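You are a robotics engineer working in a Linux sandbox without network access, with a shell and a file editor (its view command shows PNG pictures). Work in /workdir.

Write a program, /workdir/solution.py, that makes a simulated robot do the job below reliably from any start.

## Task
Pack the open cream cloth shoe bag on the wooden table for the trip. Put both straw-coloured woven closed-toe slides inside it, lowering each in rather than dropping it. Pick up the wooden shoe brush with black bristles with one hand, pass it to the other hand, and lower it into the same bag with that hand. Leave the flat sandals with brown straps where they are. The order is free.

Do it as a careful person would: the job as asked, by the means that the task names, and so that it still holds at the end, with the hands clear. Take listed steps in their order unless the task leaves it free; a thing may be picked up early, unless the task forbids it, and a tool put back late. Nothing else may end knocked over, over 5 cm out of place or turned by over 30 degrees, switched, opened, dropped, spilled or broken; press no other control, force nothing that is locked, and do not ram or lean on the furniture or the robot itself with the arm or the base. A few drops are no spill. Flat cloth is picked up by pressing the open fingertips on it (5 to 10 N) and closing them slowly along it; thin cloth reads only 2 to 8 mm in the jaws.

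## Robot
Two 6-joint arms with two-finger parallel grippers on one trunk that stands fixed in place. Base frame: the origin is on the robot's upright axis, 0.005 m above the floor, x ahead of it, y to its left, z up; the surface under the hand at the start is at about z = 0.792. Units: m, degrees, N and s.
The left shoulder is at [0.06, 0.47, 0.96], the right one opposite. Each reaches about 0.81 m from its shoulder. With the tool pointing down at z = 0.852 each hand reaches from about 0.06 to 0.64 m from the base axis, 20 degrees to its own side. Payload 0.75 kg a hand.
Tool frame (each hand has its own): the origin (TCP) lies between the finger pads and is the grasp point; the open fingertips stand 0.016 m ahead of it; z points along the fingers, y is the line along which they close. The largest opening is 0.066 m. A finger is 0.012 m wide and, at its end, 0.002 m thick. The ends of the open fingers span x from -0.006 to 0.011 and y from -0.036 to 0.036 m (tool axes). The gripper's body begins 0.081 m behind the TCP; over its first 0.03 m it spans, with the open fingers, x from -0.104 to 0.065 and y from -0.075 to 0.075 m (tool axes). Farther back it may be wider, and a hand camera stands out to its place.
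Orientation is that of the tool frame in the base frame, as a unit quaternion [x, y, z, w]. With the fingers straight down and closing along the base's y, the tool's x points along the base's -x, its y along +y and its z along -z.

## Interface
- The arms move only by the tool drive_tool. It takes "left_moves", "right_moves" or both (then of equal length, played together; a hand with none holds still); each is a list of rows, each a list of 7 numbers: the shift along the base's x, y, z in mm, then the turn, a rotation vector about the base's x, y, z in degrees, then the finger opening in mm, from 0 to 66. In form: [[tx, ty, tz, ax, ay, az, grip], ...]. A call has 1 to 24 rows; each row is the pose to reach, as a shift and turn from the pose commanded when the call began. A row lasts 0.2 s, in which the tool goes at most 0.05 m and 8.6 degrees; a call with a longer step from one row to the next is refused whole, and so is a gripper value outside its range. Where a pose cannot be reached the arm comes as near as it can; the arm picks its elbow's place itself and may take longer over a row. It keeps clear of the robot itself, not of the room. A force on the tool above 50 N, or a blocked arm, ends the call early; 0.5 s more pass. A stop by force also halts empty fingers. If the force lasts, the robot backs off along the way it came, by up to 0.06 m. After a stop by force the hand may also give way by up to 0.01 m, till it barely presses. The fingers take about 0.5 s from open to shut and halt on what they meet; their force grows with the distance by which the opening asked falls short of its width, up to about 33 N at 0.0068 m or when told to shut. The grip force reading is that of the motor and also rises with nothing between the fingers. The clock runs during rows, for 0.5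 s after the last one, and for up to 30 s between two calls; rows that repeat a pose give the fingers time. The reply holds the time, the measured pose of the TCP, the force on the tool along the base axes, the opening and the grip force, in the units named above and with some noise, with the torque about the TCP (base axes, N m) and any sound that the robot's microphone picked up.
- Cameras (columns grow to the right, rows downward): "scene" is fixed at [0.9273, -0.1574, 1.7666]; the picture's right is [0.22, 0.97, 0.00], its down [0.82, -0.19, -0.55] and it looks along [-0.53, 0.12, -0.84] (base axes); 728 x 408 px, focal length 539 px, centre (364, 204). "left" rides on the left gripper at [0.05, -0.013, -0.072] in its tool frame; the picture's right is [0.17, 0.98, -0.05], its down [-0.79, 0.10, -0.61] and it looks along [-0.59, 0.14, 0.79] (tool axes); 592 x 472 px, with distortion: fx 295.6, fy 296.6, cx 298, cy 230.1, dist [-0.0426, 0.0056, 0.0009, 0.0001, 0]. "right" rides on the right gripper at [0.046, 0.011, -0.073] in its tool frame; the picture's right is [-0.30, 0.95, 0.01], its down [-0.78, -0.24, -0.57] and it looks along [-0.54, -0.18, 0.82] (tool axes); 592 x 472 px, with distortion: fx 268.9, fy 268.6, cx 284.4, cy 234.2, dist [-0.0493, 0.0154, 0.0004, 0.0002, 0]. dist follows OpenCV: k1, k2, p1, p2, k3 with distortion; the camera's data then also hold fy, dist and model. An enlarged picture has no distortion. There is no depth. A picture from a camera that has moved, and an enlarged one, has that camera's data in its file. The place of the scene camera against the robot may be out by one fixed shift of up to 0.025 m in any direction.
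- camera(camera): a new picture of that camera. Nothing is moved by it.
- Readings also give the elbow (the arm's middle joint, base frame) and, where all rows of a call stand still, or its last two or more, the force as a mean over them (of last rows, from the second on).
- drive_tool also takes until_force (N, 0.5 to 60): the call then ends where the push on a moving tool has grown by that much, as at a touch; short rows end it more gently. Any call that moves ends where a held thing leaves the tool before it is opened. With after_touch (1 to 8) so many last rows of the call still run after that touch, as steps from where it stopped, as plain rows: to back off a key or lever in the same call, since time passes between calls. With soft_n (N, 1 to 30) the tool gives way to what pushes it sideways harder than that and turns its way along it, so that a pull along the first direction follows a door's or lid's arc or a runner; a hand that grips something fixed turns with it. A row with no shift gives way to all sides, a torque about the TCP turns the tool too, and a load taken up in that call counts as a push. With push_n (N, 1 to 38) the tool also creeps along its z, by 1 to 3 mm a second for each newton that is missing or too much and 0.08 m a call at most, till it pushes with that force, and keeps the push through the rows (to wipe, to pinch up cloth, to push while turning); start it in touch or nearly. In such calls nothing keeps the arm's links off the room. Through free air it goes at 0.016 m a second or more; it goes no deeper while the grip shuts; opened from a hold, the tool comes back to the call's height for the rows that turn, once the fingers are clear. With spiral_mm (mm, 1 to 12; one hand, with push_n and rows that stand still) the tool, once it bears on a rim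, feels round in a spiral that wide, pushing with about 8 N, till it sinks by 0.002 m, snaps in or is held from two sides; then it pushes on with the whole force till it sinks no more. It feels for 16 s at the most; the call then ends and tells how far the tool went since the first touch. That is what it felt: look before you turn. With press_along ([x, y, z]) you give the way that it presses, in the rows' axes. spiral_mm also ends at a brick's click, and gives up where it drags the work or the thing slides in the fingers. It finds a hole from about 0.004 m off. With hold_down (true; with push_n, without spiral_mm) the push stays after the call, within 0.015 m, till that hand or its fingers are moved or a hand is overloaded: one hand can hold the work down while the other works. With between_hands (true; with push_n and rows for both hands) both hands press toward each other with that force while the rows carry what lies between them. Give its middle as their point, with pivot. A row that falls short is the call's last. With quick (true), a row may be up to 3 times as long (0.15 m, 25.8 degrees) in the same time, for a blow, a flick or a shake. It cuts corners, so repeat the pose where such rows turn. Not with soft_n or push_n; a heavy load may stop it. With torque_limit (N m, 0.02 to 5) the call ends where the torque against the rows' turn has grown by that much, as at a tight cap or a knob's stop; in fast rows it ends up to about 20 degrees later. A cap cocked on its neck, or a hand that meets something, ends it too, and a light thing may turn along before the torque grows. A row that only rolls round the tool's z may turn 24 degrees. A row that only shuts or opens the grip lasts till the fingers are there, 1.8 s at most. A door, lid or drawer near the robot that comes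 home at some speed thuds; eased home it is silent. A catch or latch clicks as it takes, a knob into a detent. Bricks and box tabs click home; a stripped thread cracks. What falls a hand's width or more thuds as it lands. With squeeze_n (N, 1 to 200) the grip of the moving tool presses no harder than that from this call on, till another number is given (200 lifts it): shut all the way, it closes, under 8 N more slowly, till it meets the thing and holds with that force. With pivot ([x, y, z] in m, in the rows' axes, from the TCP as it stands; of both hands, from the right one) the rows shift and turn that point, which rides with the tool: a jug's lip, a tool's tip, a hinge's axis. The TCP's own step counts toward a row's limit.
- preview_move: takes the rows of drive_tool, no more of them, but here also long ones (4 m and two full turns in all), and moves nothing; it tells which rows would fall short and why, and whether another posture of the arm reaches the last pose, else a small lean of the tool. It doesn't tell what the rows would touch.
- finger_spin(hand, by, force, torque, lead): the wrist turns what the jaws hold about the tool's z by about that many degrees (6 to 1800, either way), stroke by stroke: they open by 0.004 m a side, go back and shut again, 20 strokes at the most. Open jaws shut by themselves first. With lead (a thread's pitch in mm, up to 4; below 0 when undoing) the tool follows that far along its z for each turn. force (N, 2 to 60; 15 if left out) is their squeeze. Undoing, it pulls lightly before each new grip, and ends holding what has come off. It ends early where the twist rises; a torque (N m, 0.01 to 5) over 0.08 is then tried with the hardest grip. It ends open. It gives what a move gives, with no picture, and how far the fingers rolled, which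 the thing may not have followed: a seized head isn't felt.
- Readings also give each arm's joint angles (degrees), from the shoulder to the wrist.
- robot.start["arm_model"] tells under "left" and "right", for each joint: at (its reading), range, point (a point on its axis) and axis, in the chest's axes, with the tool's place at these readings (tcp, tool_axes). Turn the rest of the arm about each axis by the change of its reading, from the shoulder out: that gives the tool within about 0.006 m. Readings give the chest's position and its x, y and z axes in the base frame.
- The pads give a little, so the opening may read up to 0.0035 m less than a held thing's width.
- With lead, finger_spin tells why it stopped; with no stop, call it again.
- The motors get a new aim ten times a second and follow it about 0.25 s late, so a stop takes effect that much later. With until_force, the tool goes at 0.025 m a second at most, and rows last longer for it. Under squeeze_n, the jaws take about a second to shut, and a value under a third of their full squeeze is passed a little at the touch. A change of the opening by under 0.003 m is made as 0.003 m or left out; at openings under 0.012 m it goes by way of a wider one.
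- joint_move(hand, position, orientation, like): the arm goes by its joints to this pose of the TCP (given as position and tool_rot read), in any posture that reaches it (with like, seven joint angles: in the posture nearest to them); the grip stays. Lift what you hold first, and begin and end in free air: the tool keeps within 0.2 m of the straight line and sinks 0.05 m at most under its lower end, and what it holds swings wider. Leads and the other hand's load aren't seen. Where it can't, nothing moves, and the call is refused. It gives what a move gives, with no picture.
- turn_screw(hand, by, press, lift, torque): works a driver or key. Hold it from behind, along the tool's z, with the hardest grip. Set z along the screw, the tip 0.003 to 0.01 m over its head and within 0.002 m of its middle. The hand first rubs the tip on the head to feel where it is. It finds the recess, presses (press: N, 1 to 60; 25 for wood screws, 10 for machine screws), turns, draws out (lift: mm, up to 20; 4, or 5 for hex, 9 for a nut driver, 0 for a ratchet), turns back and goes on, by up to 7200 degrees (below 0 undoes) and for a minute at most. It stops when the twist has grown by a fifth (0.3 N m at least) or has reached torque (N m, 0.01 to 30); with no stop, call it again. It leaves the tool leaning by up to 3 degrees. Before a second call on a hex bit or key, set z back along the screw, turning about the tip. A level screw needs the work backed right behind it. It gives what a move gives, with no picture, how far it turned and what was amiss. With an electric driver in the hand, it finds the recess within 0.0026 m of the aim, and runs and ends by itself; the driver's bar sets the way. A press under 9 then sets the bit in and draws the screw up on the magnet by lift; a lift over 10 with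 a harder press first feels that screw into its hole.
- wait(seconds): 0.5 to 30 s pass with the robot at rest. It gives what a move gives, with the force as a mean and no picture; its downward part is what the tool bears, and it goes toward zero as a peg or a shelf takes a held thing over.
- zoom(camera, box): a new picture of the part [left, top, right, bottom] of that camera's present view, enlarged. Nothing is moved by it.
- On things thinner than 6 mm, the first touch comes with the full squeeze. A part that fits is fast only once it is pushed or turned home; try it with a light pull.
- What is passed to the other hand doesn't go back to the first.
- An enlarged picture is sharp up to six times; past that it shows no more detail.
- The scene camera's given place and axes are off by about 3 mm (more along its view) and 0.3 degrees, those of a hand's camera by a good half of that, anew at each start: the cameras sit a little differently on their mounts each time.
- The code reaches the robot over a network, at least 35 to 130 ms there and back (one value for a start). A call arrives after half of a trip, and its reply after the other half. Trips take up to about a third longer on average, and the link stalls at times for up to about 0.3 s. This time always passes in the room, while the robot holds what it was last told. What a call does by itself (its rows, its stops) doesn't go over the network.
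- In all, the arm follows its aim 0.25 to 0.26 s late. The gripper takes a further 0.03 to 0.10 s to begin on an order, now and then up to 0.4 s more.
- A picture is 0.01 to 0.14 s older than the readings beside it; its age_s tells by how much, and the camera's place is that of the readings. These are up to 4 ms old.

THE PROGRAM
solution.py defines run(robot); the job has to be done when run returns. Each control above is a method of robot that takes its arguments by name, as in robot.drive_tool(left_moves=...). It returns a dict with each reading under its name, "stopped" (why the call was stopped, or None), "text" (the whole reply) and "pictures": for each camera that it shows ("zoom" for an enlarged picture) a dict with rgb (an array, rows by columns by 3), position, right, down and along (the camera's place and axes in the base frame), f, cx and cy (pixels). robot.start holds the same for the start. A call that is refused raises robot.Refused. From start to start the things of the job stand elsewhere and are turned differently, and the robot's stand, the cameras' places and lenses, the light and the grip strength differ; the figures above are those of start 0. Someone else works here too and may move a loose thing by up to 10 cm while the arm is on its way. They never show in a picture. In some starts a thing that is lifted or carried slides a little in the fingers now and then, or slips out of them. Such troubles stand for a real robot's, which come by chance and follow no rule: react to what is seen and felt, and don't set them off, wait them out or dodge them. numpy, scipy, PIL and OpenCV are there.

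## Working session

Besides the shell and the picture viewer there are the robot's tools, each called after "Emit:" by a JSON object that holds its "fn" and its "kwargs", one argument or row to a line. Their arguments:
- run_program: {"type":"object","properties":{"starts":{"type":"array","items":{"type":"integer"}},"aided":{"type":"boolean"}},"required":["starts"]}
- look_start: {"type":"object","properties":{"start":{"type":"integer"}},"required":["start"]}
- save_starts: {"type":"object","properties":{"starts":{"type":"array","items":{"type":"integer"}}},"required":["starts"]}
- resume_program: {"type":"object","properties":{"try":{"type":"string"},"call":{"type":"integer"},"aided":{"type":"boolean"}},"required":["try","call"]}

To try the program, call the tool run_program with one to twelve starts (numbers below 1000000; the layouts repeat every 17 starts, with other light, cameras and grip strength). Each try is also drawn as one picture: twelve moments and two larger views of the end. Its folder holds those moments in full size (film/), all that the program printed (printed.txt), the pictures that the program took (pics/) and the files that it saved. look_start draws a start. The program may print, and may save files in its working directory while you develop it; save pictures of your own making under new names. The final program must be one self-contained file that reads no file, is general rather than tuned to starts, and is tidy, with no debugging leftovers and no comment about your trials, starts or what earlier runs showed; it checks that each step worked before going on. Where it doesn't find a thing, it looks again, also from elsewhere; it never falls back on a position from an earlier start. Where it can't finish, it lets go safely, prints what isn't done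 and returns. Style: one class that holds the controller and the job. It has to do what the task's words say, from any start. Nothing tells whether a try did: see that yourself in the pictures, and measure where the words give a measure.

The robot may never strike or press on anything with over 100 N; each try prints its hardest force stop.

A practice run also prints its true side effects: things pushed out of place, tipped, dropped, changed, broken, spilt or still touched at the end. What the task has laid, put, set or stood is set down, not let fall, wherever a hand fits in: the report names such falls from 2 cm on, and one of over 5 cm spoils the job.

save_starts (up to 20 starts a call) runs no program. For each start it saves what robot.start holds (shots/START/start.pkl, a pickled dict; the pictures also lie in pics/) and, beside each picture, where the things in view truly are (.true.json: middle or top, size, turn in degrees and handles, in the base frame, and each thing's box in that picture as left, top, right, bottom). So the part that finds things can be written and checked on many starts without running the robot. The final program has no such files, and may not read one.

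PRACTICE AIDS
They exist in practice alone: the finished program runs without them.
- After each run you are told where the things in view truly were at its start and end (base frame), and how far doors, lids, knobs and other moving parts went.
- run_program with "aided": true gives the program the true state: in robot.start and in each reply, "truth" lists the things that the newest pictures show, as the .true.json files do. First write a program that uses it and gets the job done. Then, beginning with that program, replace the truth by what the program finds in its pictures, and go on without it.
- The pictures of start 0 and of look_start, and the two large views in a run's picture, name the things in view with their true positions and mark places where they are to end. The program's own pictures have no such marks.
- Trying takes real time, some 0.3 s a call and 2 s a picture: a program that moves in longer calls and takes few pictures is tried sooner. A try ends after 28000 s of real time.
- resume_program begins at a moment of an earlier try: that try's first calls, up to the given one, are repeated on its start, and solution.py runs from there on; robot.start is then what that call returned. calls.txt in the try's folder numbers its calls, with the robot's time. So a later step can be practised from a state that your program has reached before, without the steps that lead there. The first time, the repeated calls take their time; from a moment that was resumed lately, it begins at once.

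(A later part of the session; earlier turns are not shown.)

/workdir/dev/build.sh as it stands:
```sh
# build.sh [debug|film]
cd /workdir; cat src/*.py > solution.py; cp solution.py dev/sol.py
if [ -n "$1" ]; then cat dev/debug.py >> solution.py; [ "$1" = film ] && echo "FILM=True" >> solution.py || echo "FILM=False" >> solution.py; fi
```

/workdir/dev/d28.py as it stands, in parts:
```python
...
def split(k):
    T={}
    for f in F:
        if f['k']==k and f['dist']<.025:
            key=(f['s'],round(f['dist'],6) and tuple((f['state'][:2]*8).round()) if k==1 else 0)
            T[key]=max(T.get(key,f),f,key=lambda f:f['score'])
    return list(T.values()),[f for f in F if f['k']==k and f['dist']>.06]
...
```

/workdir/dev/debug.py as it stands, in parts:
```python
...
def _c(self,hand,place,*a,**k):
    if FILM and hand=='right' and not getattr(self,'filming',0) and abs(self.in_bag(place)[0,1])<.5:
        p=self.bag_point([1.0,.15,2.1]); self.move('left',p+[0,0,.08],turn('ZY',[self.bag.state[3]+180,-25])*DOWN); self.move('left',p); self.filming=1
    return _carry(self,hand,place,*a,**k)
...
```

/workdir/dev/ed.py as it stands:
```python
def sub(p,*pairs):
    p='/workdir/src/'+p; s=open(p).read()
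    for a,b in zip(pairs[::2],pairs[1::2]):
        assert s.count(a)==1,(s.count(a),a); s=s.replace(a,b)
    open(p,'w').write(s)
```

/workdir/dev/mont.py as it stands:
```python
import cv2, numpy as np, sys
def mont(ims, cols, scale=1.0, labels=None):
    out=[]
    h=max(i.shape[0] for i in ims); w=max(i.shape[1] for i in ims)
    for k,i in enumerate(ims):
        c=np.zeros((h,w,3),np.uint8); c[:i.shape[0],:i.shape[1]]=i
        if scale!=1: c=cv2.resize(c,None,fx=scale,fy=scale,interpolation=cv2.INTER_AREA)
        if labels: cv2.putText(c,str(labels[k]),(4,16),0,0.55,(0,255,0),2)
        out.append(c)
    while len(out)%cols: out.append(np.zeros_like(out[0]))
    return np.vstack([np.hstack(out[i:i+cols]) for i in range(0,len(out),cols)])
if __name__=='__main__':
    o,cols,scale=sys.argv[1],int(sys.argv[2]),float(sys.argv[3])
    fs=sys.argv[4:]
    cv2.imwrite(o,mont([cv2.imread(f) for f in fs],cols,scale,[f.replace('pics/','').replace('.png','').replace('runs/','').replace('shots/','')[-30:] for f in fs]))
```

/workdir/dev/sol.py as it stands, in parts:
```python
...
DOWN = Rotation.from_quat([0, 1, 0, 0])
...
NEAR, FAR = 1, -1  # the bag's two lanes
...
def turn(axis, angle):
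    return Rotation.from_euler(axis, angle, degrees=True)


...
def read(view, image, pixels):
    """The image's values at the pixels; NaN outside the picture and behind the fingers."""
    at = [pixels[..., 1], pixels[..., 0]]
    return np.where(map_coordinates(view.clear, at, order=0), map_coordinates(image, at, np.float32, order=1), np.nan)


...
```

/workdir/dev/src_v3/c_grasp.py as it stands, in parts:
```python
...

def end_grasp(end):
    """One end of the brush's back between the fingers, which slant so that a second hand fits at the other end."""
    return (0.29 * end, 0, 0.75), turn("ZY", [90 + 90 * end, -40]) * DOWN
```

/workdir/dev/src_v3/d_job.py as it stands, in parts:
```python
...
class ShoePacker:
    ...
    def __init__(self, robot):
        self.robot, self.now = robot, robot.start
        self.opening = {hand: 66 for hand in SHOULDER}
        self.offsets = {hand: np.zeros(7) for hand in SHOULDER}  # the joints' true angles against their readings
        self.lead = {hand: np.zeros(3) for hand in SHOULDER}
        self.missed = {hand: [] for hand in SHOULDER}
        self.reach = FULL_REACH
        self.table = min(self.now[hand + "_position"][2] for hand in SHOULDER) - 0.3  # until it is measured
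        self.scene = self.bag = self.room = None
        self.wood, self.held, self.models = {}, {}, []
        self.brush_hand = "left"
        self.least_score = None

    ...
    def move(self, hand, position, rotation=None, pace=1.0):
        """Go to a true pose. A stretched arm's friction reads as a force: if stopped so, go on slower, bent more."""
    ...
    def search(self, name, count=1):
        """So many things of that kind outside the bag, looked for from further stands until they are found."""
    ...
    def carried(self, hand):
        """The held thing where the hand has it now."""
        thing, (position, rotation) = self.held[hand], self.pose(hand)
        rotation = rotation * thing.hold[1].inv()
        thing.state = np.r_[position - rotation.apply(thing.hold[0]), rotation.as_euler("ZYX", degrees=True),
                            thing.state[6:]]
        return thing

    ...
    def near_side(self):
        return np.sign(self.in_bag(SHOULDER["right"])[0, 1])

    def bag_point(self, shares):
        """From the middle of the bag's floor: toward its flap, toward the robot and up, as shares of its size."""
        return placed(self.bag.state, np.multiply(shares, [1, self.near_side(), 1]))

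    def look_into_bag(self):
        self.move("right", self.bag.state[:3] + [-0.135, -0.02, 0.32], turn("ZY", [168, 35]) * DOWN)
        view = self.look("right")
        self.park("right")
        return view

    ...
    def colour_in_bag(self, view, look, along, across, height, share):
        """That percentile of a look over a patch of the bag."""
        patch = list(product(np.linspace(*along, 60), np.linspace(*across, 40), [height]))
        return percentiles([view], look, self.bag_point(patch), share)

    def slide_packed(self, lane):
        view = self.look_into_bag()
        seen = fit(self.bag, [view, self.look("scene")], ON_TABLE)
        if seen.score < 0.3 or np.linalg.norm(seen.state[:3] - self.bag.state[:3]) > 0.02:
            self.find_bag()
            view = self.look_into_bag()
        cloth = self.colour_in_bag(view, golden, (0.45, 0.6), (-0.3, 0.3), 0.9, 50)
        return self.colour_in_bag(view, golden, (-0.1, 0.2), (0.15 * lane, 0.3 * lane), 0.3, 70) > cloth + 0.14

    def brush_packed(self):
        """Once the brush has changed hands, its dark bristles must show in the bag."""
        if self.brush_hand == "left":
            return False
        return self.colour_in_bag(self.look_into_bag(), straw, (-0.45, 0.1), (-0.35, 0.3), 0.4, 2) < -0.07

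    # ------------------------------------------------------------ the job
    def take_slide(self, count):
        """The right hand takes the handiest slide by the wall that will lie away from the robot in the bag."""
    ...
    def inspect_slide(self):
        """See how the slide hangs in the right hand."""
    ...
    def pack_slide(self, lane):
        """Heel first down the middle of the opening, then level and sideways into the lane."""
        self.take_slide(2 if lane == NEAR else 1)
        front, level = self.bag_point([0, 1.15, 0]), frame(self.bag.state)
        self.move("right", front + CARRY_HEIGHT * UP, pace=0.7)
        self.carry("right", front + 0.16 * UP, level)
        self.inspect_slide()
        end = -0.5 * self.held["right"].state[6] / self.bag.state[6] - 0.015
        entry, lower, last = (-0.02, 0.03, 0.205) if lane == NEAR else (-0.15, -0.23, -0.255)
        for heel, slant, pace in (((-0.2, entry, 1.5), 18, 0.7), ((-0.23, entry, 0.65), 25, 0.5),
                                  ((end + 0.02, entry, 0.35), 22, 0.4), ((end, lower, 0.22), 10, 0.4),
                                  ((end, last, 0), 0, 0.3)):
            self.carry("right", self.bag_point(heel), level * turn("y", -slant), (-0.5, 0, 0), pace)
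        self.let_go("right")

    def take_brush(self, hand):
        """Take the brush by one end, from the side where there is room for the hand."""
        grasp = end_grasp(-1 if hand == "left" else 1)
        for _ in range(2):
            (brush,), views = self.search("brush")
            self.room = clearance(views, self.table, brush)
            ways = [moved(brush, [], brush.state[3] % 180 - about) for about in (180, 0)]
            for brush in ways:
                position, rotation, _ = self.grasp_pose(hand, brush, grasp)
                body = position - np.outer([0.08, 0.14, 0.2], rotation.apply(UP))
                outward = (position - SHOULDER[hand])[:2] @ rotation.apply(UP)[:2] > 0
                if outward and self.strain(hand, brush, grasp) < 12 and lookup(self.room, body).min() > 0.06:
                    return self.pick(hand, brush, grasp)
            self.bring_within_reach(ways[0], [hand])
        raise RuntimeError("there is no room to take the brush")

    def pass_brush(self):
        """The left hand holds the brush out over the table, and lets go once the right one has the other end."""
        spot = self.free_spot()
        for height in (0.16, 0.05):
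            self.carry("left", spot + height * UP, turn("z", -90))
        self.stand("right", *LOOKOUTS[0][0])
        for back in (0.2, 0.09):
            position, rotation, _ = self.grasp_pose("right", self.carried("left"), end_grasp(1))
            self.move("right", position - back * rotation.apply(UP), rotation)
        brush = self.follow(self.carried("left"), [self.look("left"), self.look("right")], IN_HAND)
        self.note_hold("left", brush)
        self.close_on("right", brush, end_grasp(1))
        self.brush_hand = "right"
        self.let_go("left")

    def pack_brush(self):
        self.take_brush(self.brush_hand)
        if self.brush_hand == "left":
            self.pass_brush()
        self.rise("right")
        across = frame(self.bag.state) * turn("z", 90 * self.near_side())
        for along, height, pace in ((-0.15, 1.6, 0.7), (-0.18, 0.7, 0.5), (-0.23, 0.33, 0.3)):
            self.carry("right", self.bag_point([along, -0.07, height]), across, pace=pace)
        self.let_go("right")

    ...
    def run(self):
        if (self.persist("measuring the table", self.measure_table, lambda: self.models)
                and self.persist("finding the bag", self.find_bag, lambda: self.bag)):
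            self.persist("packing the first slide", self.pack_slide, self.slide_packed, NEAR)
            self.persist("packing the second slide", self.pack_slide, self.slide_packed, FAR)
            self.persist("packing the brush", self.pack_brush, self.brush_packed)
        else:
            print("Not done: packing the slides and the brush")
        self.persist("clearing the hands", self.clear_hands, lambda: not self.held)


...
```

View /tmp/a.jpg

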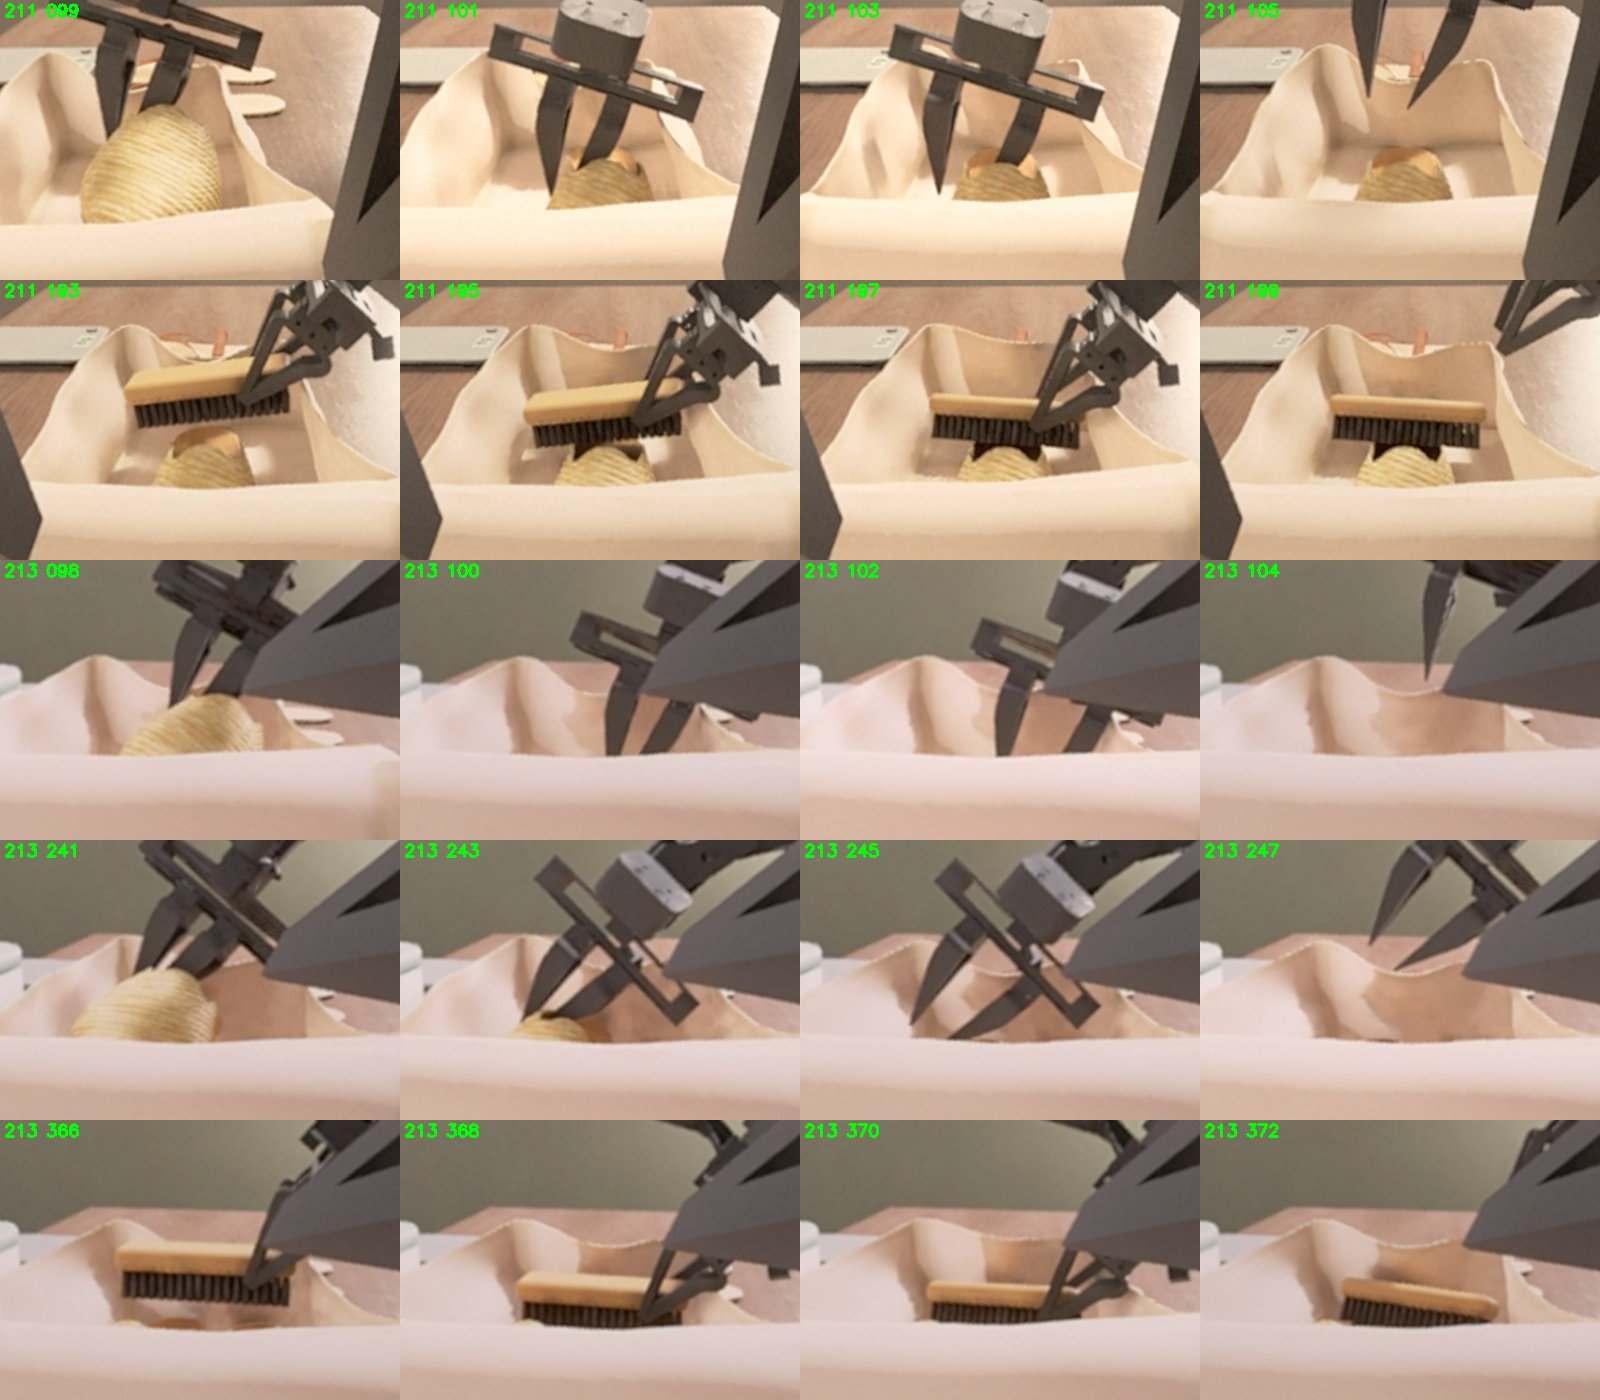

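```bash
cd /workdir/dev && python - <<'E'
from ed import sub
sub('c_grasp.py','''    """One end of the brush's back between the fingers, which slant so that a second hand fits at the other end."""
    return (0.29 * end, 0, 0.75), turn("ZY", [90 + 90 * end, -40]) * DOWN''',
'''    """That hand's end of the brush's back between the fingers, which slant so that the other hand fits beside them."""
    end, slant = (-1, 42) if hand == "left" else (1, 27)
    return (0.29 * end, 0, 0.75), turn("ZY", [90 + 90 * end, -slant]) * DOWN''','def end_grasp(end):','def end_grasp(hand):')
sub('d_job.py','end_grasp(-1 if hand == "left" else 1)','end_grasp(hand)',
'self.carried("left"), end_grasp(1))','self.carried("left"), end_grasp("right"))',
'brush, end_grasp(1))','brush, end_grasp("right"))',
'''        self.brush_hand = "left"
''','''        self.brush_hand, self.lanes_used = "left", set()
''',
'''    def look_into_bag(self):
        self.move("right", self.bag.state[:3] + [-0.135, -0.02, 0.32], turn("ZY", [168, 35]) * DOWN)''',
'''    def look_into_bag(self, along=-0.07):
        self.move("right", self.bag_point([along, 0, 0]) + [-0.135, 0, 0.32], turn("ZY", [168, 35]) * DOWN)''',
'''    def slide_packed(self, lane):
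        view''','''    def slide_packed(self, lane):
        """Once a slide has been brought to the lane, its straw must show there."""
        if lane not in self.lanes_used:
            return False
        view''',
'''        if self.brush_hand == "left":
            return False
        return self.colour_in_bag(self.look_into_bag(), straw, (-0.45, 0.1), (-0.35, 0.3), 0.4, 2) < -0.07
''','''        return self.brush_hand == "right" and any(
            self.colour_in_bag(self.look_into_bag(along), straw, (-0.55, 0.1), (-0.35, 0.3), 0.4, 1.5) < -0.07
            for along in (0, 0.35))
''',
'''        self.take_slide(2 if lane == NEAR else 1)''','''        self.take_slide(2 if lane == FAR else 1)''',
'''        self.inspect_slide()
''','''        self.inspect_slide()
        self.lanes_used.add(lane)
''',
'(-0.02, 0.03, 0.205) if lane == NEAR else (-0.15, -0.23, -0.255)','(0.02, 0.11, 0.205) if lane == NEAR else (-0.15, -0.22, -0.245)',
'((end + 0.02, entry, 0.35), 22, 0.4), ((end, lower, 0.22), 10, 0.4)','((end + 0.02, entry, 0.4), 20, 0.4), ((end, lower, 0.27), 9, 0.4)',
'[along, -0.07, height]','[along, -0.13, height]',
'self.pack_slide, self.slide_packed, NEAR)','self.pack_slide, self.slide_packed, XX)',
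'self.pack_slide, self.slide_packed, FAR)','self.pack_slide, self.slide_packed, NEAR)',
'XX)','FAR)')
s=open('debug.py').read()
s=s.replace("p=self.bag_point([1.0,.15,2.1]); self.move('left',p+[0,0,.08],turn('ZY',[self.bag.state[3]+180,-25])*DOWN); self.move('left',p)","p=self.bag_point([1.05,.3,2.3]); R=turn('ZY',[self.bag.state[3]+180,-32])*DOWN; self.move('left',p+[0,0,.08],R); self.move('left',p,R)")
open('debug.py','w').write(s)
E
cat > bm.py <<'E'
"""bm.py pattern : the bag's shift (mm) at each film frame where it changed"""
import sys,glob,re,numpy as np
for d in sorted(glob.glob('/workdir/runs/'+sys.argv[1])):
    L=[l for l in open(d+'/trace.txt') if l.startswith('FILM')]; last=None; o=''
    for i,l in enumerate(L):
        m=re.search(r"bag', (\[[^\]]*\])",l)
        if not m: continue
        c=np.array(eval(m[1]))*1000
        if last is None: last=c
        if np.abs(c-last).max()>2.5: o+=f' {i}:{(c-last).round().astype(int).tolist()}'; last=c
    print(d.split('start')[-1],len(L),o)
E
sh build.sh film
```

```text
(no output)
```

Emit:
{"fn": "run_program", "kwargs": {
  "starts": [209,211,213,215,200,203],
  "aided": true
}}

```text
start 209: the program ran to its end; ended at 563 s after 272 calls; force stops 0; side effects: none; picture: runs/032_start209/film.png
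truly, at the start (base frame, m): left woven slide middle [0.341, -0.243, 0.844], turned -106.0 degrees; shoe bag middle [0.647, -0.193, 0.85]; right woven slide middle [0.397, 0.11, 0.844], turned 43.0 degrees; shoe brush middle [0.627, 0.228, 0.837], turned -66.0 degrees
truly, at the end (base frame, m): left woven slide middle [0.689, -0.298, 0.845], turned 88.0 degrees; shoe bag middle [0.646, -0.194, 0.85]; right woven slide middle [0.592, -0.295, 0.845], turned 87.0 degrees; shoe brush middle [0.651, -0.392, 0.859], turned 174.0 degrees
truly, parts that move: wash case lid turns from 0 (shut) to 110 (open) degrees: -0 at the start, -0 to -0 on the way, -0 at the end

start 211: the program ran to its end; ended at 661 s after 307 calls; force stops 0; side effects: none; picture: runs/032_start211/film.png
truly, at the start (base frame, m): left woven slide middle [0.33, -0.062, 0.75], turned 173.0 degrees; shoe bag middle [0.578, -0.029, 0.752]; right woven slide middle [0.229, 0.146, 0.75], turned 94.0 degrees; shoe brush middle [0.454, 0.355, 0.738], turned -63.0 degrees; lid middle [0.619, 0.426, 0.857], turned 109.0 degrees; travel bottle cap middle [0.548, 0.549, 0.817], turned -166.0 degrees; deodorant can middle [0.619, 0.426, 0.793], turned 109.0 degrees
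truly, at the end (base frame, m): left woven slide middle [0.608, -0.129, 0.751], turned 79.0 degrees; shoe bag middle [0.558, -0.041, 0.75]; right woven slide middle [0.524, -0.125, 0.751], turned 85.0 degrees; shoe brush middle [0.547, -0.208, 0.761], turned 173.0 degrees; travel bottle cap middle [0.548, 0.549, 0.817], turned -166.0 degrees; lid middle [0.619, 0.426, 0.857], turned 109.0 degrees; left sandal plait middle [0.527, -0.351, 0.732], its own corners [[0.523, -0.407, 0.73], [0.539, -0.406, 0.73], [0.535, -0.351, 0.73], [0.519, -0.352, 0.73]], 77% lying open; travel bottle middle [0.548, 0.549, 0.769], turned -166.0 degrees; right sandal plait middle [0.529, -0.532, 0.732], its own corners [[0.54, -0.476, 0.73], [0.524, -0.475, 0.73], [0.521, -0.53, 0.73], [0.537, -0.531, 0.73]], 75% lying open
truly, parts that move: wash case lid turns from 0 (shut) to 110 (open) degrees: -0 at the start, -0 to -0 on the way, -0 at the end

start 213: the program ran to its end; ended at 822 s after 377 calls; force stops 0; side effects: none; picture: runs/032_start213/film.png
truly, at the start (base frame, m): left woven slide middle [0.449, -0.285, 0.821], turned 5.0 degrees; shoe bag middle [0.695, -0.122, 0.825]; right woven slide middle [0.444, 0.172, 0.821], turned -79.0 degrees; shoe brush middle [0.657, 0.212, 0.809], turned 26.0 degrees
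truly, at the end (base frame, m): left woven slide middle [0.747, -0.218, 0.821], turned 88.0 degrees; shoe bag middle [0.685, -0.127, 0.823]; right woven slide middle [0.652, -0.222, 0.821], turned 93.0 degrees; shoe brush middle [0.71, -0.317, 0.831], turned -3.0 degrees
truly, parts that move: wash case lid turns from 0 (shut) to 110 (open) degrees: -0 at the start, -0 to -0 on the way, -0 at the end
While packing the second slide: the slide is no longer where it was
While packing the second slide: the slide has turned in the fingers

start 215: the program ran to its end; ended at 609 s after 293 calls; force stops 0; side effects: none; picture: runs/032_start215/film.png
truly, at the start (base frame, m): left woven slide middle [0.394, -0.445, 0.838], turned -102.0 degrees; shoe bag middle [0.678, -0.135, 0.843]; right woven slide middle [0.402, -0.045, 0.838], turned 147.0 degrees; shoe brush middle [0.682, 0.268, 0.828], turned 47.0 degrees
truly, at the end (base frame, m): left woven slide middle [0.626, -0.231, 0.842], turned 93.0 degrees; shoe bag middle [0.676, -0.133, 0.843]; right woven slide middle [0.718, -0.225, 0.838], turned 91.0 degrees; shoe brush middle [0.705, -0.308, 0.857], turned -10.0 degrees
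truly, parts that move: wash case lid turns from 0 (shut) to 110 (open) degrees: -0 at the start, -0 to -0 on the way, -0 at the end
While packing the second slide: the slide is no longer where it was

start 200: the program ran to its end; ended at 499 s after 237 calls; force stops 0; side effects: none; picture: runs/032_start200/film.png
truly, at the start (base frame, m): left woven slide middle [0.286, -0.295, 0.734], turned -94.0 degrees; shoe bag middle [0.532, -0.128, 0.738]; right woven slide middle [0.263, -0.006, 0.734], turned -95.0 degrees; shoe brush middle [0.417, 0.255, 0.726], turned 3.0 degrees
truly, at the end (base frame, m): left woven slide middle [0.568, -0.212, 0.734], turned 85.0 degrees; shoe bag middle [0.529, -0.127, 0.738]; right woven slide middle [0.487, -0.206, 0.734], turned 88.0 degrees; shoe brush middle [0.547, -0.288, 0.746], turned 175.0 degrees; shampoo bottle flip lid middle [0.521, 0.439, 0.892], turned to -0.0 degrees (shut 0.0, open 150.0); left sandal plait middle [0.462, -0.437, 0.718], its own corners [[0.454, -0.491, 0.717], [0.47, -0.491, 0.717], [0.47, -0.438, 0.717], [0.454, -0.438, 0.717]], 77% lying open; left sandal inner strap middle [0.523, -0.486, 0.729], its own corners [[0.565, -0.487, 0.727], [0.564, -0.479, 0.727], [0.484, -0.485, 0.716], [0.485, -0.493, 0.716]], 100% lying open; left braided sandal middle [0.501, -0.466, 0.718], turned 0.0 degrees; left sandal outer strap middle [0.525, -0.455, 0.719], its own corners [[0.563, -0.476, 0.727], [0.566, -0.468, 0.727], [0.486, -0.433, 0.716], [0.483, -0.441, 0.716]], 100% lying open; right sandal plait middle [0.453, -0.612, 0.718], its own corners [[0.467, -0.559, 0.717], [0.452, -0.557, 0.717], [0.445, -0.61, 0.717], [0.461, -0.612, 0.717]], 75% lying open; right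 sandal inner strap middle [0.519, -0.57, 0.729], its own corners [[0.559, -0.582, 0.727], [0.561, -0.574, 0.727], [0.482, -0.559, 0.716], [0.481, -0.567, 0.716]], 100% lying open; right sandal outer strap middle [0.515, -0.602, 0.729], its own corners [[0.56, -0.593, 0.727], [0.557, -0.585, 0.727], [0.474, -0.61, 0.716], [0.476, -0.618, 0.716]], 100% lying open; right braided sandal middle [0.495, -0.587, 0.718], turned -7.0 degrees
truly, parts that move: shampoo bottle flip lid turns from 0 (shut) to 150 (open) degrees: -0 at the start, -0 to -0 on the way, -0 at the end; wash case lid turns from 0 (shut) to 110 (open) degrees: -0 at the start, -0 to -0 on the way, -0 at the end

start 203: the program ran to its end; ended at 557 s after 265 calls; force stops 0; side effects: none; picture: runs/032_start203/film.png
truly, at the start (base frame, m): left woven slide middle [0.453, -0.184, 0.833], turned 93.0 degrees; shoe bag middle [0.709, -0.13, 0.836]; right woven slide middle [0.333, -0.043, 0.833], turned 84.0 degrees; shoe brush middle [0.592, 0.24, 0.822], turned 67.0 degrees
truly, at the end (base frame, m): left woven slide middle [0.666, -0.231, 0.834], turned 97.0 degrees; shoe bag middle [0.707, -0.129, 0.836]; right woven slide middle [0.764, -0.224, 0.834], turned 97.0 degrees; shoe brush middle [0.742, -0.315, 0.846], turned -2.0 degrees; trinket box lid middle [0.573, 0.454, 0.883], turned 4.0 degrees; trinket box middle [0.573, 0.454, 0.834], turned 4.0 degrees
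truly, parts that move: wash case lid turns from 0 (shut) to 110 (open) degrees: -0 at the start, -0 to -0 on the way, -0 at the end
```

```bash
cd /workdir/dev && python bm.py '032_*'; python fp.py 032_start211:4,11,12,13 032_start215:10,11,12,14 032_start213:10,11,12,13 032_start209:11,12,-4,-3 032_start215:-5,-4,-3,-2
```

```text
200 23  12:[-3, 1, 0]
203 23  2:[0, -3, -1] 5:[-2, 4, 1]
209 23 
211 23  4:[-3, -3, 0] 5:[-3, -4, -2] 12:[-8, -2, 0] 13:[-5, -3, 0]
213 23  12:[-4, -3, -2] 13:[-6, -2, -1]
215 23 
```

View /tmp/a.jpg

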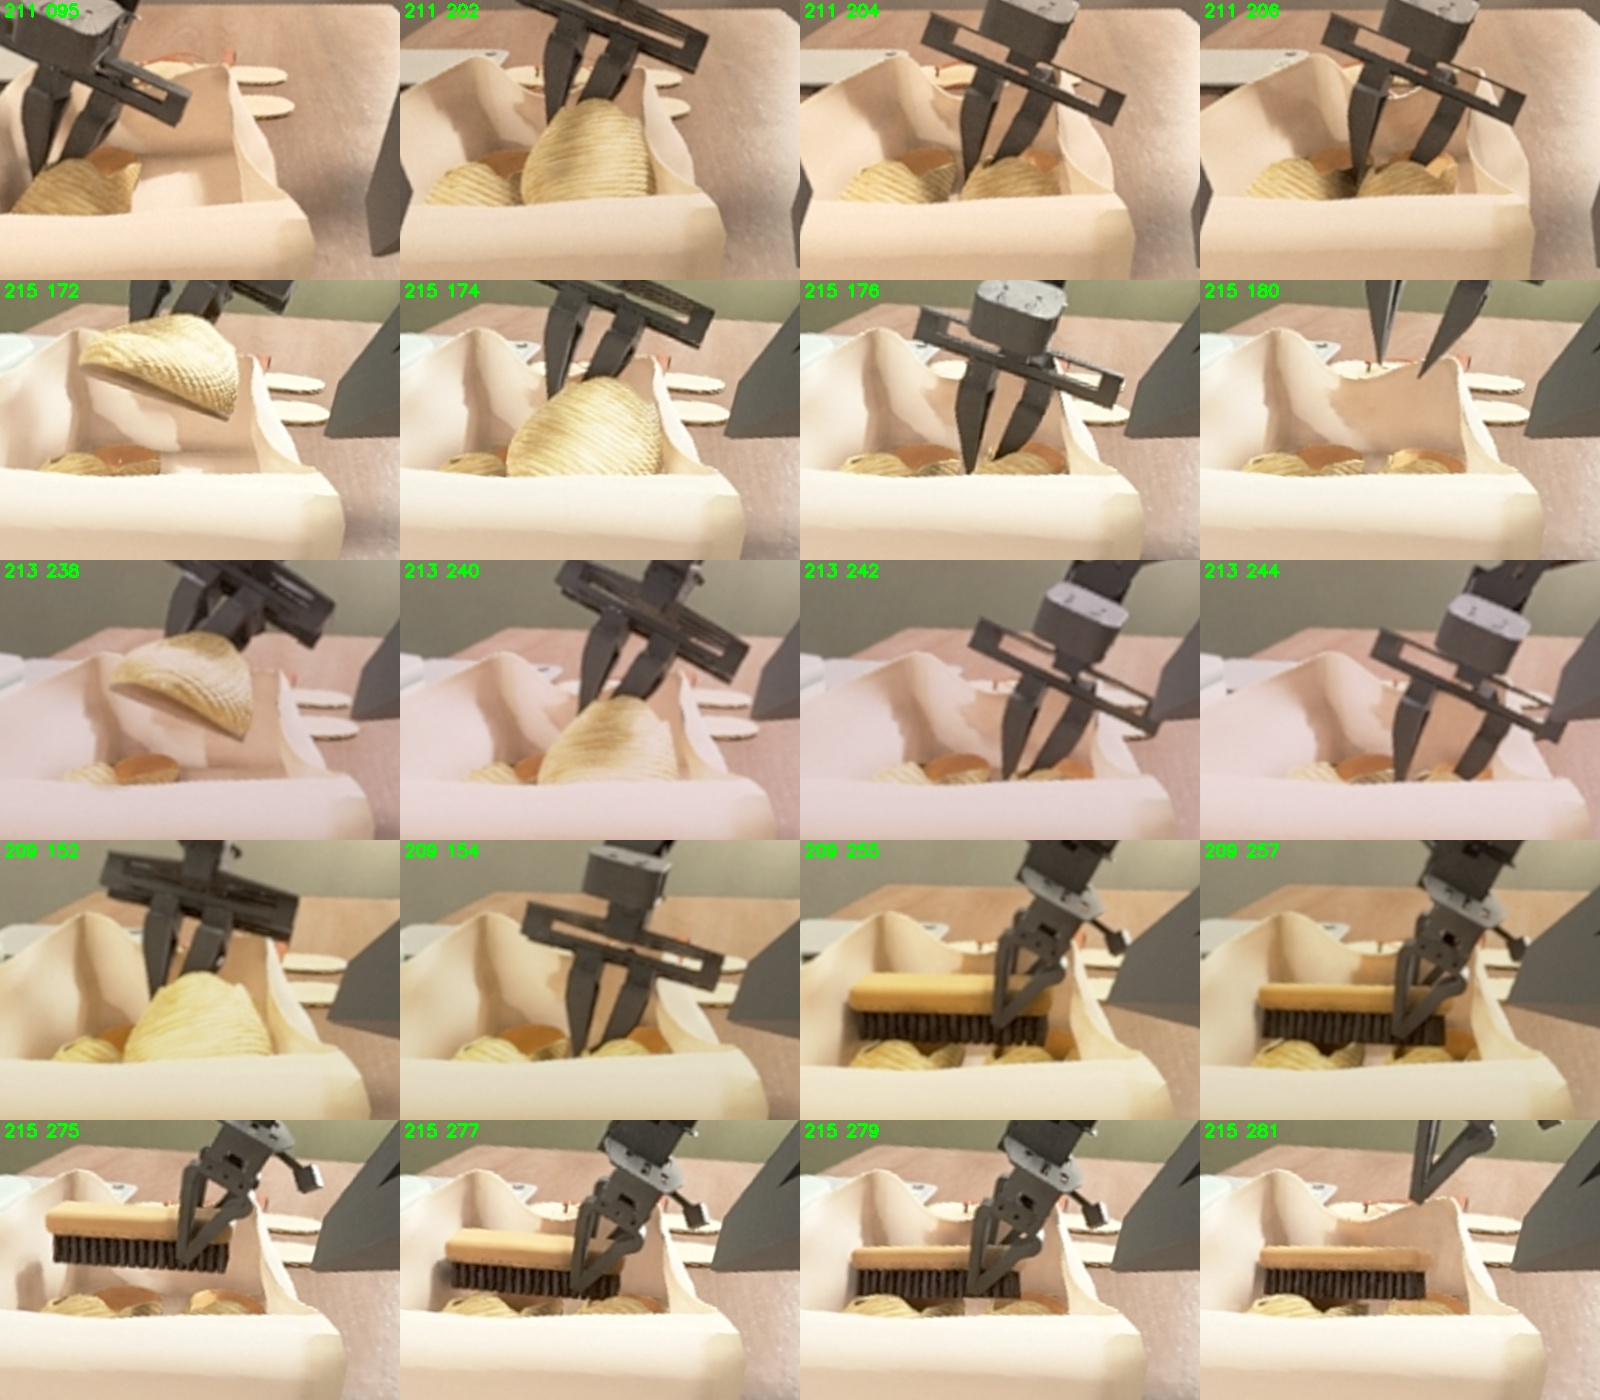

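```bash
cd /workdir/dev && python - <<'E'
from ed import sub
sub('d_job.py','''        entry, lower, last = (0.02, 0.11, 0.205) if lane == NEAR else (-0.15, -0.22, -0.245)
''','''        entry, lower, last, roll = (0.02, 0.11, 0.2, 9) if lane == NEAR else (-0.13, -0.21, -0.245, 0)
        roll = turn("x", roll * self.near_side())  # lifts the gripper's rail off the near rim
''','level * turn("y", -slant), (-0.5','level * turn("y", -slant) * roll, (-0.5')
E
sh build.sh film; python - <<'E'
import glob,cv2
from mont import mont
F=[f for f in sorted(glob.glob('/workdir/runs/030_start215/pics/*_scene.png')) if 220<int(f[-13:-10])<345]
print([f[-13:-10] for f in F])
cv2.imwrite('/tmp/a.jpg',mont([cv2.imread(f) for f in F],3,.7,[f[-13:-10] for f in F]))
E
```

```text
['221', '232', '268', '302']
```

View /tmp/a.jpg

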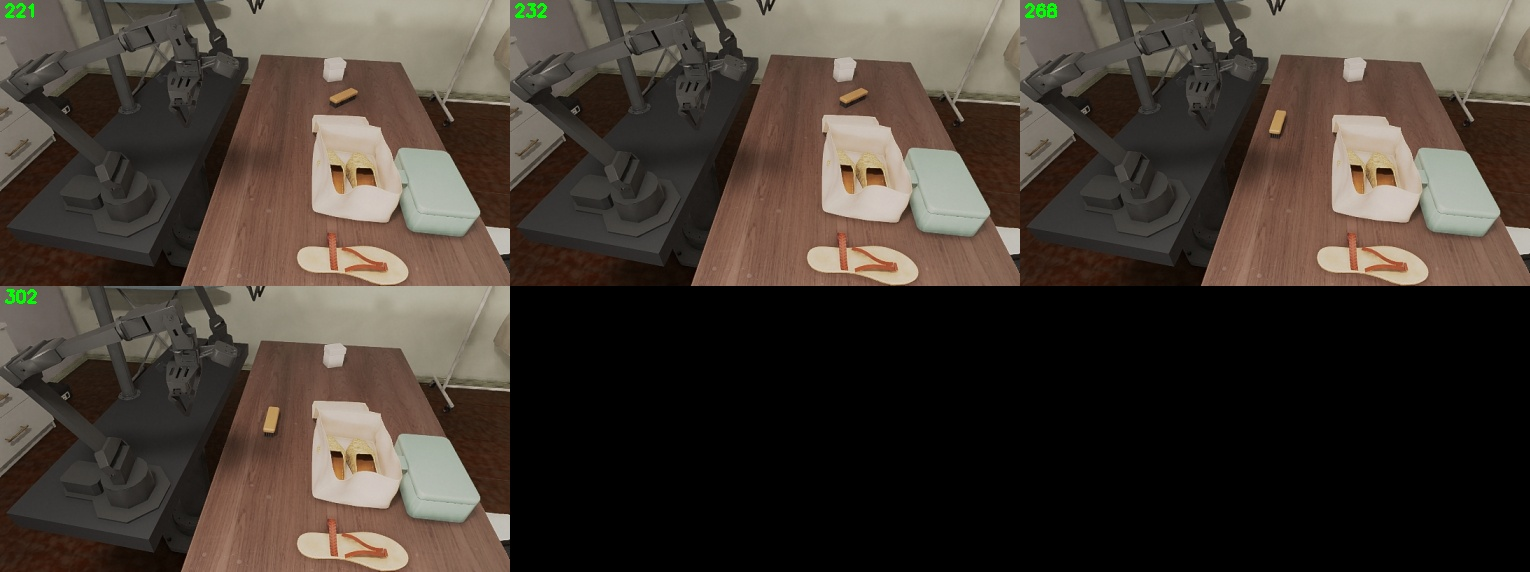

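Emit:
{"fn": "run_program", "kwargs": {
  "starts": [211,140,141,142,143,144,145,146,147],
  "aided": true
}}

```text
start 211: the program ran to its end; ended at 596 s after 285 calls; force stops 0; side effects: none; picture: runs/033_start211/film.png
truly, at the start (base frame, m): left woven slide middle [0.33, -0.062, 0.75], turned 173.0 degrees; shoe bag middle [0.578, -0.029, 0.752]; right woven slide middle [0.229, 0.146, 0.75], turned 94.0 degrees; shoe brush middle [0.454, 0.355, 0.738], turned -63.0 degrees; lid middle [0.619, 0.426, 0.857], turned 109.0 degrees; travel bottle cap middle [0.548, 0.549, 0.817], turned -166.0 degrees; deodorant can middle [0.619, 0.426, 0.793], turned 109.0 degrees
truly, at the end (base frame, m): left woven slide middle [0.631, -0.116, 0.751], turned 90.0 degrees; shoe bag middle [0.578, -0.029, 0.752]; right woven slide middle [0.536, -0.122, 0.751], turned 92.0 degrees; shoe brush middle [0.6, -0.223, 0.756], turned 179.0 degrees; travel bottle cap middle [0.548, 0.549, 0.817], turned -166.0 degrees; lid middle [0.619, 0.426, 0.857], turned 109.0 degrees; left sandal plait middle [0.527, -0.351, 0.732], its own corners [[0.523, -0.407, 0.73], [0.539, -0.406, 0.73], [0.535, -0.351, 0.73], [0.519, -0.352, 0.73]], 77% lying open; right sandal plait middle [0.529, -0.532, 0.732], its own corners [[0.54, -0.476, 0.73], [0.524, -0.475, 0.73], [0.521, -0.53, 0.73], [0.537, -0.531, 0.73]], 75% lying open; travel bottle middle [0.548, 0.549, 0.769], turned -166.0 degrees
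truly, parts that move: wash case lid turns from 0 (shut) to 110 (open) degrees: -0 at the start, -0 to -0 on the way, -0 at the end
While packing the second slide: the slide is no longer where it was

start 140: the program ran to its end; ended at 770 s after 378 calls; force stops 0; side effects: none; picture: runs/033_start140/film.png
truly, at the start (base frame, m): left woven slide middle [0.361, -0.293, 0.836], turned 75.0 degrees; shoe bag middle [0.67, -0.12, 0.841]; right woven slide middle [0.386, 0.129, 0.836], turned 97.0 degrees; shoe brush middle [0.61, 0.278, 0.827], turned -133.0 degrees
truly, at the end (base frame, m): left woven slide middle [0.72, -0.217, 0.837], turned 87.0 degrees; shoe bag middle [0.666, -0.118, 0.839]; right woven slide middle [0.623, -0.216, 0.837], turned 88.0 degrees; shoe brush middle [0.696, -0.305, 0.85], turned 177.0 degrees; lid middle [0.443, -0.572, 0.958], turned -112.0 degrees; lid middle [0.529, 0.497, 1.029], turned 43.0 degrees; deodorant can middle [0.443, -0.572, 0.887], turned -112.0 degrees; water bottle middle [0.529, 0.497, 0.918], turned 43.0 degrees
truly, parts that move: wash case lid turns from 0 (shut) to 110 (open) degrees: -0 at the start, -0 to -0 on the way, -0 at the end
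While packing the brush: the brush is no longer where it was
While packing the brush: the brush is not in the left hand

start 141: the program ran to its end; ended at 500 s after 240 calls; force stops 0; side effects: none; picture: runs/033_start141/film.png
truly, at the start (base frame, m): left woven slide middle [0.341, -0.243, 0.844], turned -106.0 degrees; shoe bag middle [0.647, -0.193, 0.85]; right woven slide middle [0.397, 0.11, 0.844], turned 43.0 degrees; shoe brush middle [0.627, 0.228, 0.837], turned -66.0 degrees
truly, at the end (base frame, m): left woven slide middle [0.694, -0.3, 0.845], turned 87.0 degrees; shoe bag middle [0.649, -0.194, 0.85]; right woven slide middle [0.596, -0.294, 0.845], turned 86.0 degrees; shoe brush middle [0.657, -0.395, 0.859], turned 173.0 degrees
truly, parts that move: wash case lid turns from 0 (shut) to 110 (open) degrees: -0 at the start, -0 to -0 on the way, -0 at the end

start 142: the program ran to its end; ended at 505 s after 264 calls; force stops 56, the hardest at 50 N; side effects: slide l lies mostly off the cloth; picture: runs/033_start142/film.png
truly, at the start (base frame, m): left woven slide middle [0.388, -0.498, 0.844], turned 82.0 degrees; shoe bag middle [0.659, -0.367, 0.85]; right woven slide middle [0.319, -0.122, 0.844], turned 81.0 degrees; shoe brush middle [0.533, 0.053, 0.834], turned 166.0 degrees; travel bottle cap middle [0.389, -0.752, 0.922], turned -11.0 degrees
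truly, at the end (base frame, m): left woven slide middle [0.388, -0.498, 0.844], turned 82.0 degrees; shoe bag middle [0.659, -0.367, 0.85]; right woven slide middle [0.7, -0.478, 0.845], turned 85.0 degrees; shoe brush middle [0.666, -0.567, 0.856], turned -11.0 degrees; travel bottle cap middle [0.389, -0.752, 0.922], turned -11.0 degrees
truly, parts that move: wash case lid turns from 0 (shut) to 110 (open) degrees: -0 at the start, -0 to -0 on the way, -0 at the end
While packing the first slide: the left arm stopped in row 13 (left hand): the force on the tool passed its limit at 50 N (the readings are from after the stop); the commanded pose is now the measured one
While packing the second slide: the left arm stopped in row 6 (left hand): the force on the tool passed its limit at 50 N (the readings are from after the stop); the commanded pose is now the measured one
While packing the second slide: the left arm stopped in row 5 (left hand): the force on the tool passed its limit at 50 N (the readings are from after the stop); the commanded pose is now the measured one
While packing the second slide: the left arm stopped in row 4 (left hand): the force on the tool passed its limit at 50 N (the readings are from after the stop); the commanded pose is now the measured one
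While packing the second slide: the left arm stopped in row 4 (left hand): the force on the tool passed its limit at 50 N (the readings are from after the stop); the commanded pose is now the measured one
While packing the second slide: the left arm stopped in row 4 (left hand): the force on the tool passed its limit at 50 N (the readings are from after the stop); the commanded pose is now the measured one
While packing the second slide: the left arm stopped in row 6 (left hand): the force on the tool passed its limit at 50 N (the readings are from after the stop); the commanded pose is now the measured one
Not done: packing the second slide
While packing the brush: the left arm stopped in row 2 (left hand): the force on the tool passed its limit at 50 N (the readings are from after the stop); the commanded pose is now the measured one
While packing the brush: the left arm stopped in row 6 (left hand): the force on the tool passed its limit at 50 N (the readings are from after the stop); the commanded pose is now the measured one
While packing the brush: the left arm stopped in row 4 (left hand): the force on the tool passed its limit at 50 N (the readings are from after the stop); the commanded pose is now the measured one
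While packing the brush: the left arm stopped in row 6 (left hand): the force on the tool passed its limit at 50 N (the readings are from after the stop); the commanded pose is now the measured one

start 143: the program ran to its end; ended at 529 s after 265 calls; force stops 0; side effects: none; picture: runs/033_start143/film.png
truly, at the start (base frame, m): left woven slide middle [0.33, -0.062, 0.75], turned 173.0 degrees; shoe bag middle [0.578, -0.029, 0.752]; right woven slide middle [0.229, 0.146, 0.75], turned 94.0 degrees; shoe brush middle [0.454, 0.355, 0.738], turned -63.0 degrees; lid middle [0.619, 0.426, 0.857], turned 109.0 degrees; travel bottle cap middle [0.548, 0.549, 0.817], turned -166.0 degrees; deodorant can middle [0.619, 0.426, 0.793], turned 109.0 degrees; travel bottle middle [0.548, 0.549, 0.769], turned -166.0 degrees; left sandal plait middle [0.527, -0.351, 0.732], its own corners [[0.523, -0.407, 0.73], [0.539, -0.406, 0.73], [0.535, -0.351, 0.73], [0.519, -0.352, 0.73]], 77% lying open
truly, at the end (base frame, m): left woven slide middle [0.628, -0.103, 0.751], turned 85.0 degrees; shoe bag middle [0.58, -0.02, 0.751]; right woven slide middle [0.542, -0.111, 0.751], turned 99.0 degrees; shoe brush middle [0.612, -0.193, 0.76], turned 170.0 degrees; travel bottle cap middle [0.548, 0.549, 0.817], turned -166.0 degrees; lid middle [0.619, 0.426, 0.857], turned 109.0 degrees; left sandal plait middle [0.527, -0.351, 0.732], its own corners [[0.523, -0.407, 0.73], [0.539, -0.406, 0.73], [0.535, -0.351, 0.73], [0.519, -0.352, 0.73]], 77% lying open; right sandal plait middle [0.529, -0.532, 0.732], its own corners [[0.54, -0.476, 0.73], [0.524, -0.475, 0.73], [0.521, -0.53, 0.73], [0.537, -0.531, 0.73]], 75% lying open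; travel bottle middle [0.548, 0.549, 0.769], turned -166.0 degrees
truly, parts that move: wash case lid turns from 0 (shut) to 110 (open) degrees: -0 at the start, -0 to -0 on the way, -0 at the end

start 144: the program ran to its end; ended at 525 s after 244 calls; force stops 0; side effects: none; picture: runs/033_start144/film.png
truly, at the start (base frame, m): left woven slide middle [0.431, -0.422, 0.837], turned -78.0 degrees; shoe bag middle [0.724, -0.155, 0.841]; right woven slide middle [0.44, -0.124, 0.837], turned -103.0 degrees; shoe brush middle [0.597, 0.23, 0.827], turned 59.0 degrees
truly, at the end (base frame, m): left woven slide middle [0.784, -0.253, 0.837], turned 94.0 degrees; shoe bag middle [0.72, -0.158, 0.841]; right woven slide middle [0.677, -0.263, 0.837], turned 93.0 degrees; shoe brush middle [0.766, -0.351, 0.85], turned -180.0 degrees; lid middle [0.535, -0.642, 1.03], turned -130.0 degrees; trinket box lid middle [0.607, 0.481, 0.889], turned 159.0 degrees; water bottle middle [0.535, -0.642, 0.919], turned -130.0 degrees
truly, parts that move: wash case lid turns from 0 (shut) to 110 (open) degrees: -0 at the start, -0 to -0 on the way, -0 at the end

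start 145: the program ran to its end; ended at 681 s after 324 calls; force stops 0; side effects: none; picture: runs/033_start145/film.png
truly, at the start (base frame, m): left woven slide middle [0.45, -0.285, 0.821], turned 5.0 degrees; shoe bag middle [0.695, -0.122, 0.825]; right woven slide middle [0.444, 0.172, 0.821], turned -79.0 degrees; shoe brush middle [0.657, 0.212, 0.809], turned 26.0 degrees
truly, at the end (base frame, m): left woven slide middle [0.753, -0.209, 0.821], turned 99.0 degrees; shoe bag middle [0.692, -0.123, 0.824]; right woven slide middle [0.659, -0.22, 0.821], turned 96.0 degrees; shoe brush middle [0.74, -0.314, 0.83], turned 9.0 degrees
truly, parts that move: wash case lid turns from 0 (shut) to 110 (open) degrees: -0 at the start, -0 to -0 on the way, -0 at the end
While packing the brush: the brush is not in the left hand

start 146: the program ran to its end; ended at 601 s after 296 calls; force stops 0; side effects: none; picture: runs/033_start146/film.png
truly, at the start (base frame, m): left woven slide middle [0.33, -0.329, 0.763], turned 93.0 degrees; shoe bag middle [0.596, -0.085, 0.768]; right woven slide middle [0.335, 0.225, 0.763], turned -99.0 degrees; shoe brush middle [0.542, 0.28, 0.754], turned 79.0 degrees; left sandal plait middle [0.516, -0.403, 0.748], its own corners [[0.507, -0.459, 0.746], [0.523, -0.459, 0.746], [0.524, -0.404, 0.746], [0.508, -0.404, 0.746]], 77% lying open
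truly, at the end (base frame, m): left woven slide middle [0.635, -0.183, 0.763], turned 87.0 degrees; shoe bag middle [0.599, -0.087, 0.768]; right woven slide middle [0.55, -0.18, 0.763], turned 87.0 degrees; shoe brush middle [0.605, -0.26, 0.774], turned -5.0 degrees; box of gauze pads middle [0.329, -0.618, 0.786], turned -177.0 degrees; left sandal plait middle [0.516, -0.403, 0.748], its own corners [[0.507, -0.459, 0.746], [0.523, -0.459, 0.746], [0.524, -0.404, 0.746], [0.508, -0.404, 0.746]], 77% lying open; right sandal plait middle [0.502, -0.584, 0.748], its own corners [[0.518, -0.529, 0.746], [0.502, -0.527, 0.746], [0.494, -0.581, 0.746], [0.51, -0.584, 0.746]], 75% lying open; left sandal inner strap middle [0.578, -0.455, 0.759], its own corners [[0.621, -0.458, 0.757], [0.621, -0.449, 0.757], [0.538, -0.453, 0.745], [0.538, -0.462, 0.745]], 100% lying open
truly, parts that move: wash case lid turns from 0 (shut) to 110 (open) degrees: -0 at the start, -0 to -0 on the way, -0 at the end; parcel scale tare button slides from 0 (shut) to 2 (open) mm: -0 at the start, -0 to -0 on the way, -0 at the end

start 147: the program ran to its end; ended at 615 s after 295 calls; force stops 0; side effects: none; picture: runs/033_start147/film.png
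truly, at the start (base frame, m): left woven slide middle [0.394, -0.445, 0.838], turned -102.0 degrees; shoe bag middle [0.678, -0.135, 0.843]; right woven slide middle [0.402, -0.045, 0.838], turned 147.0 degrees; shoe brush middle [0.682, 0.268, 0.828], turned 47.0 degrees
truly, at the end (base frame, m): left woven slide middle [0.63, -0.238, 0.842], turned 94.0 degrees; shoe bag middle [0.678, -0.134, 0.843]; right woven slide middle [0.722, -0.237, 0.838], turned 90.0 degrees; shoe brush middle [0.701, -0.325, 0.854], turned -9.0 degrees
truly, parts that move: wash case lid turns from 0 (shut) to 110 (open) degrees: -0 at the start, -0 to -0 on the way, -0 at the end
While packing the second slide: the slide is no longer where it was
```

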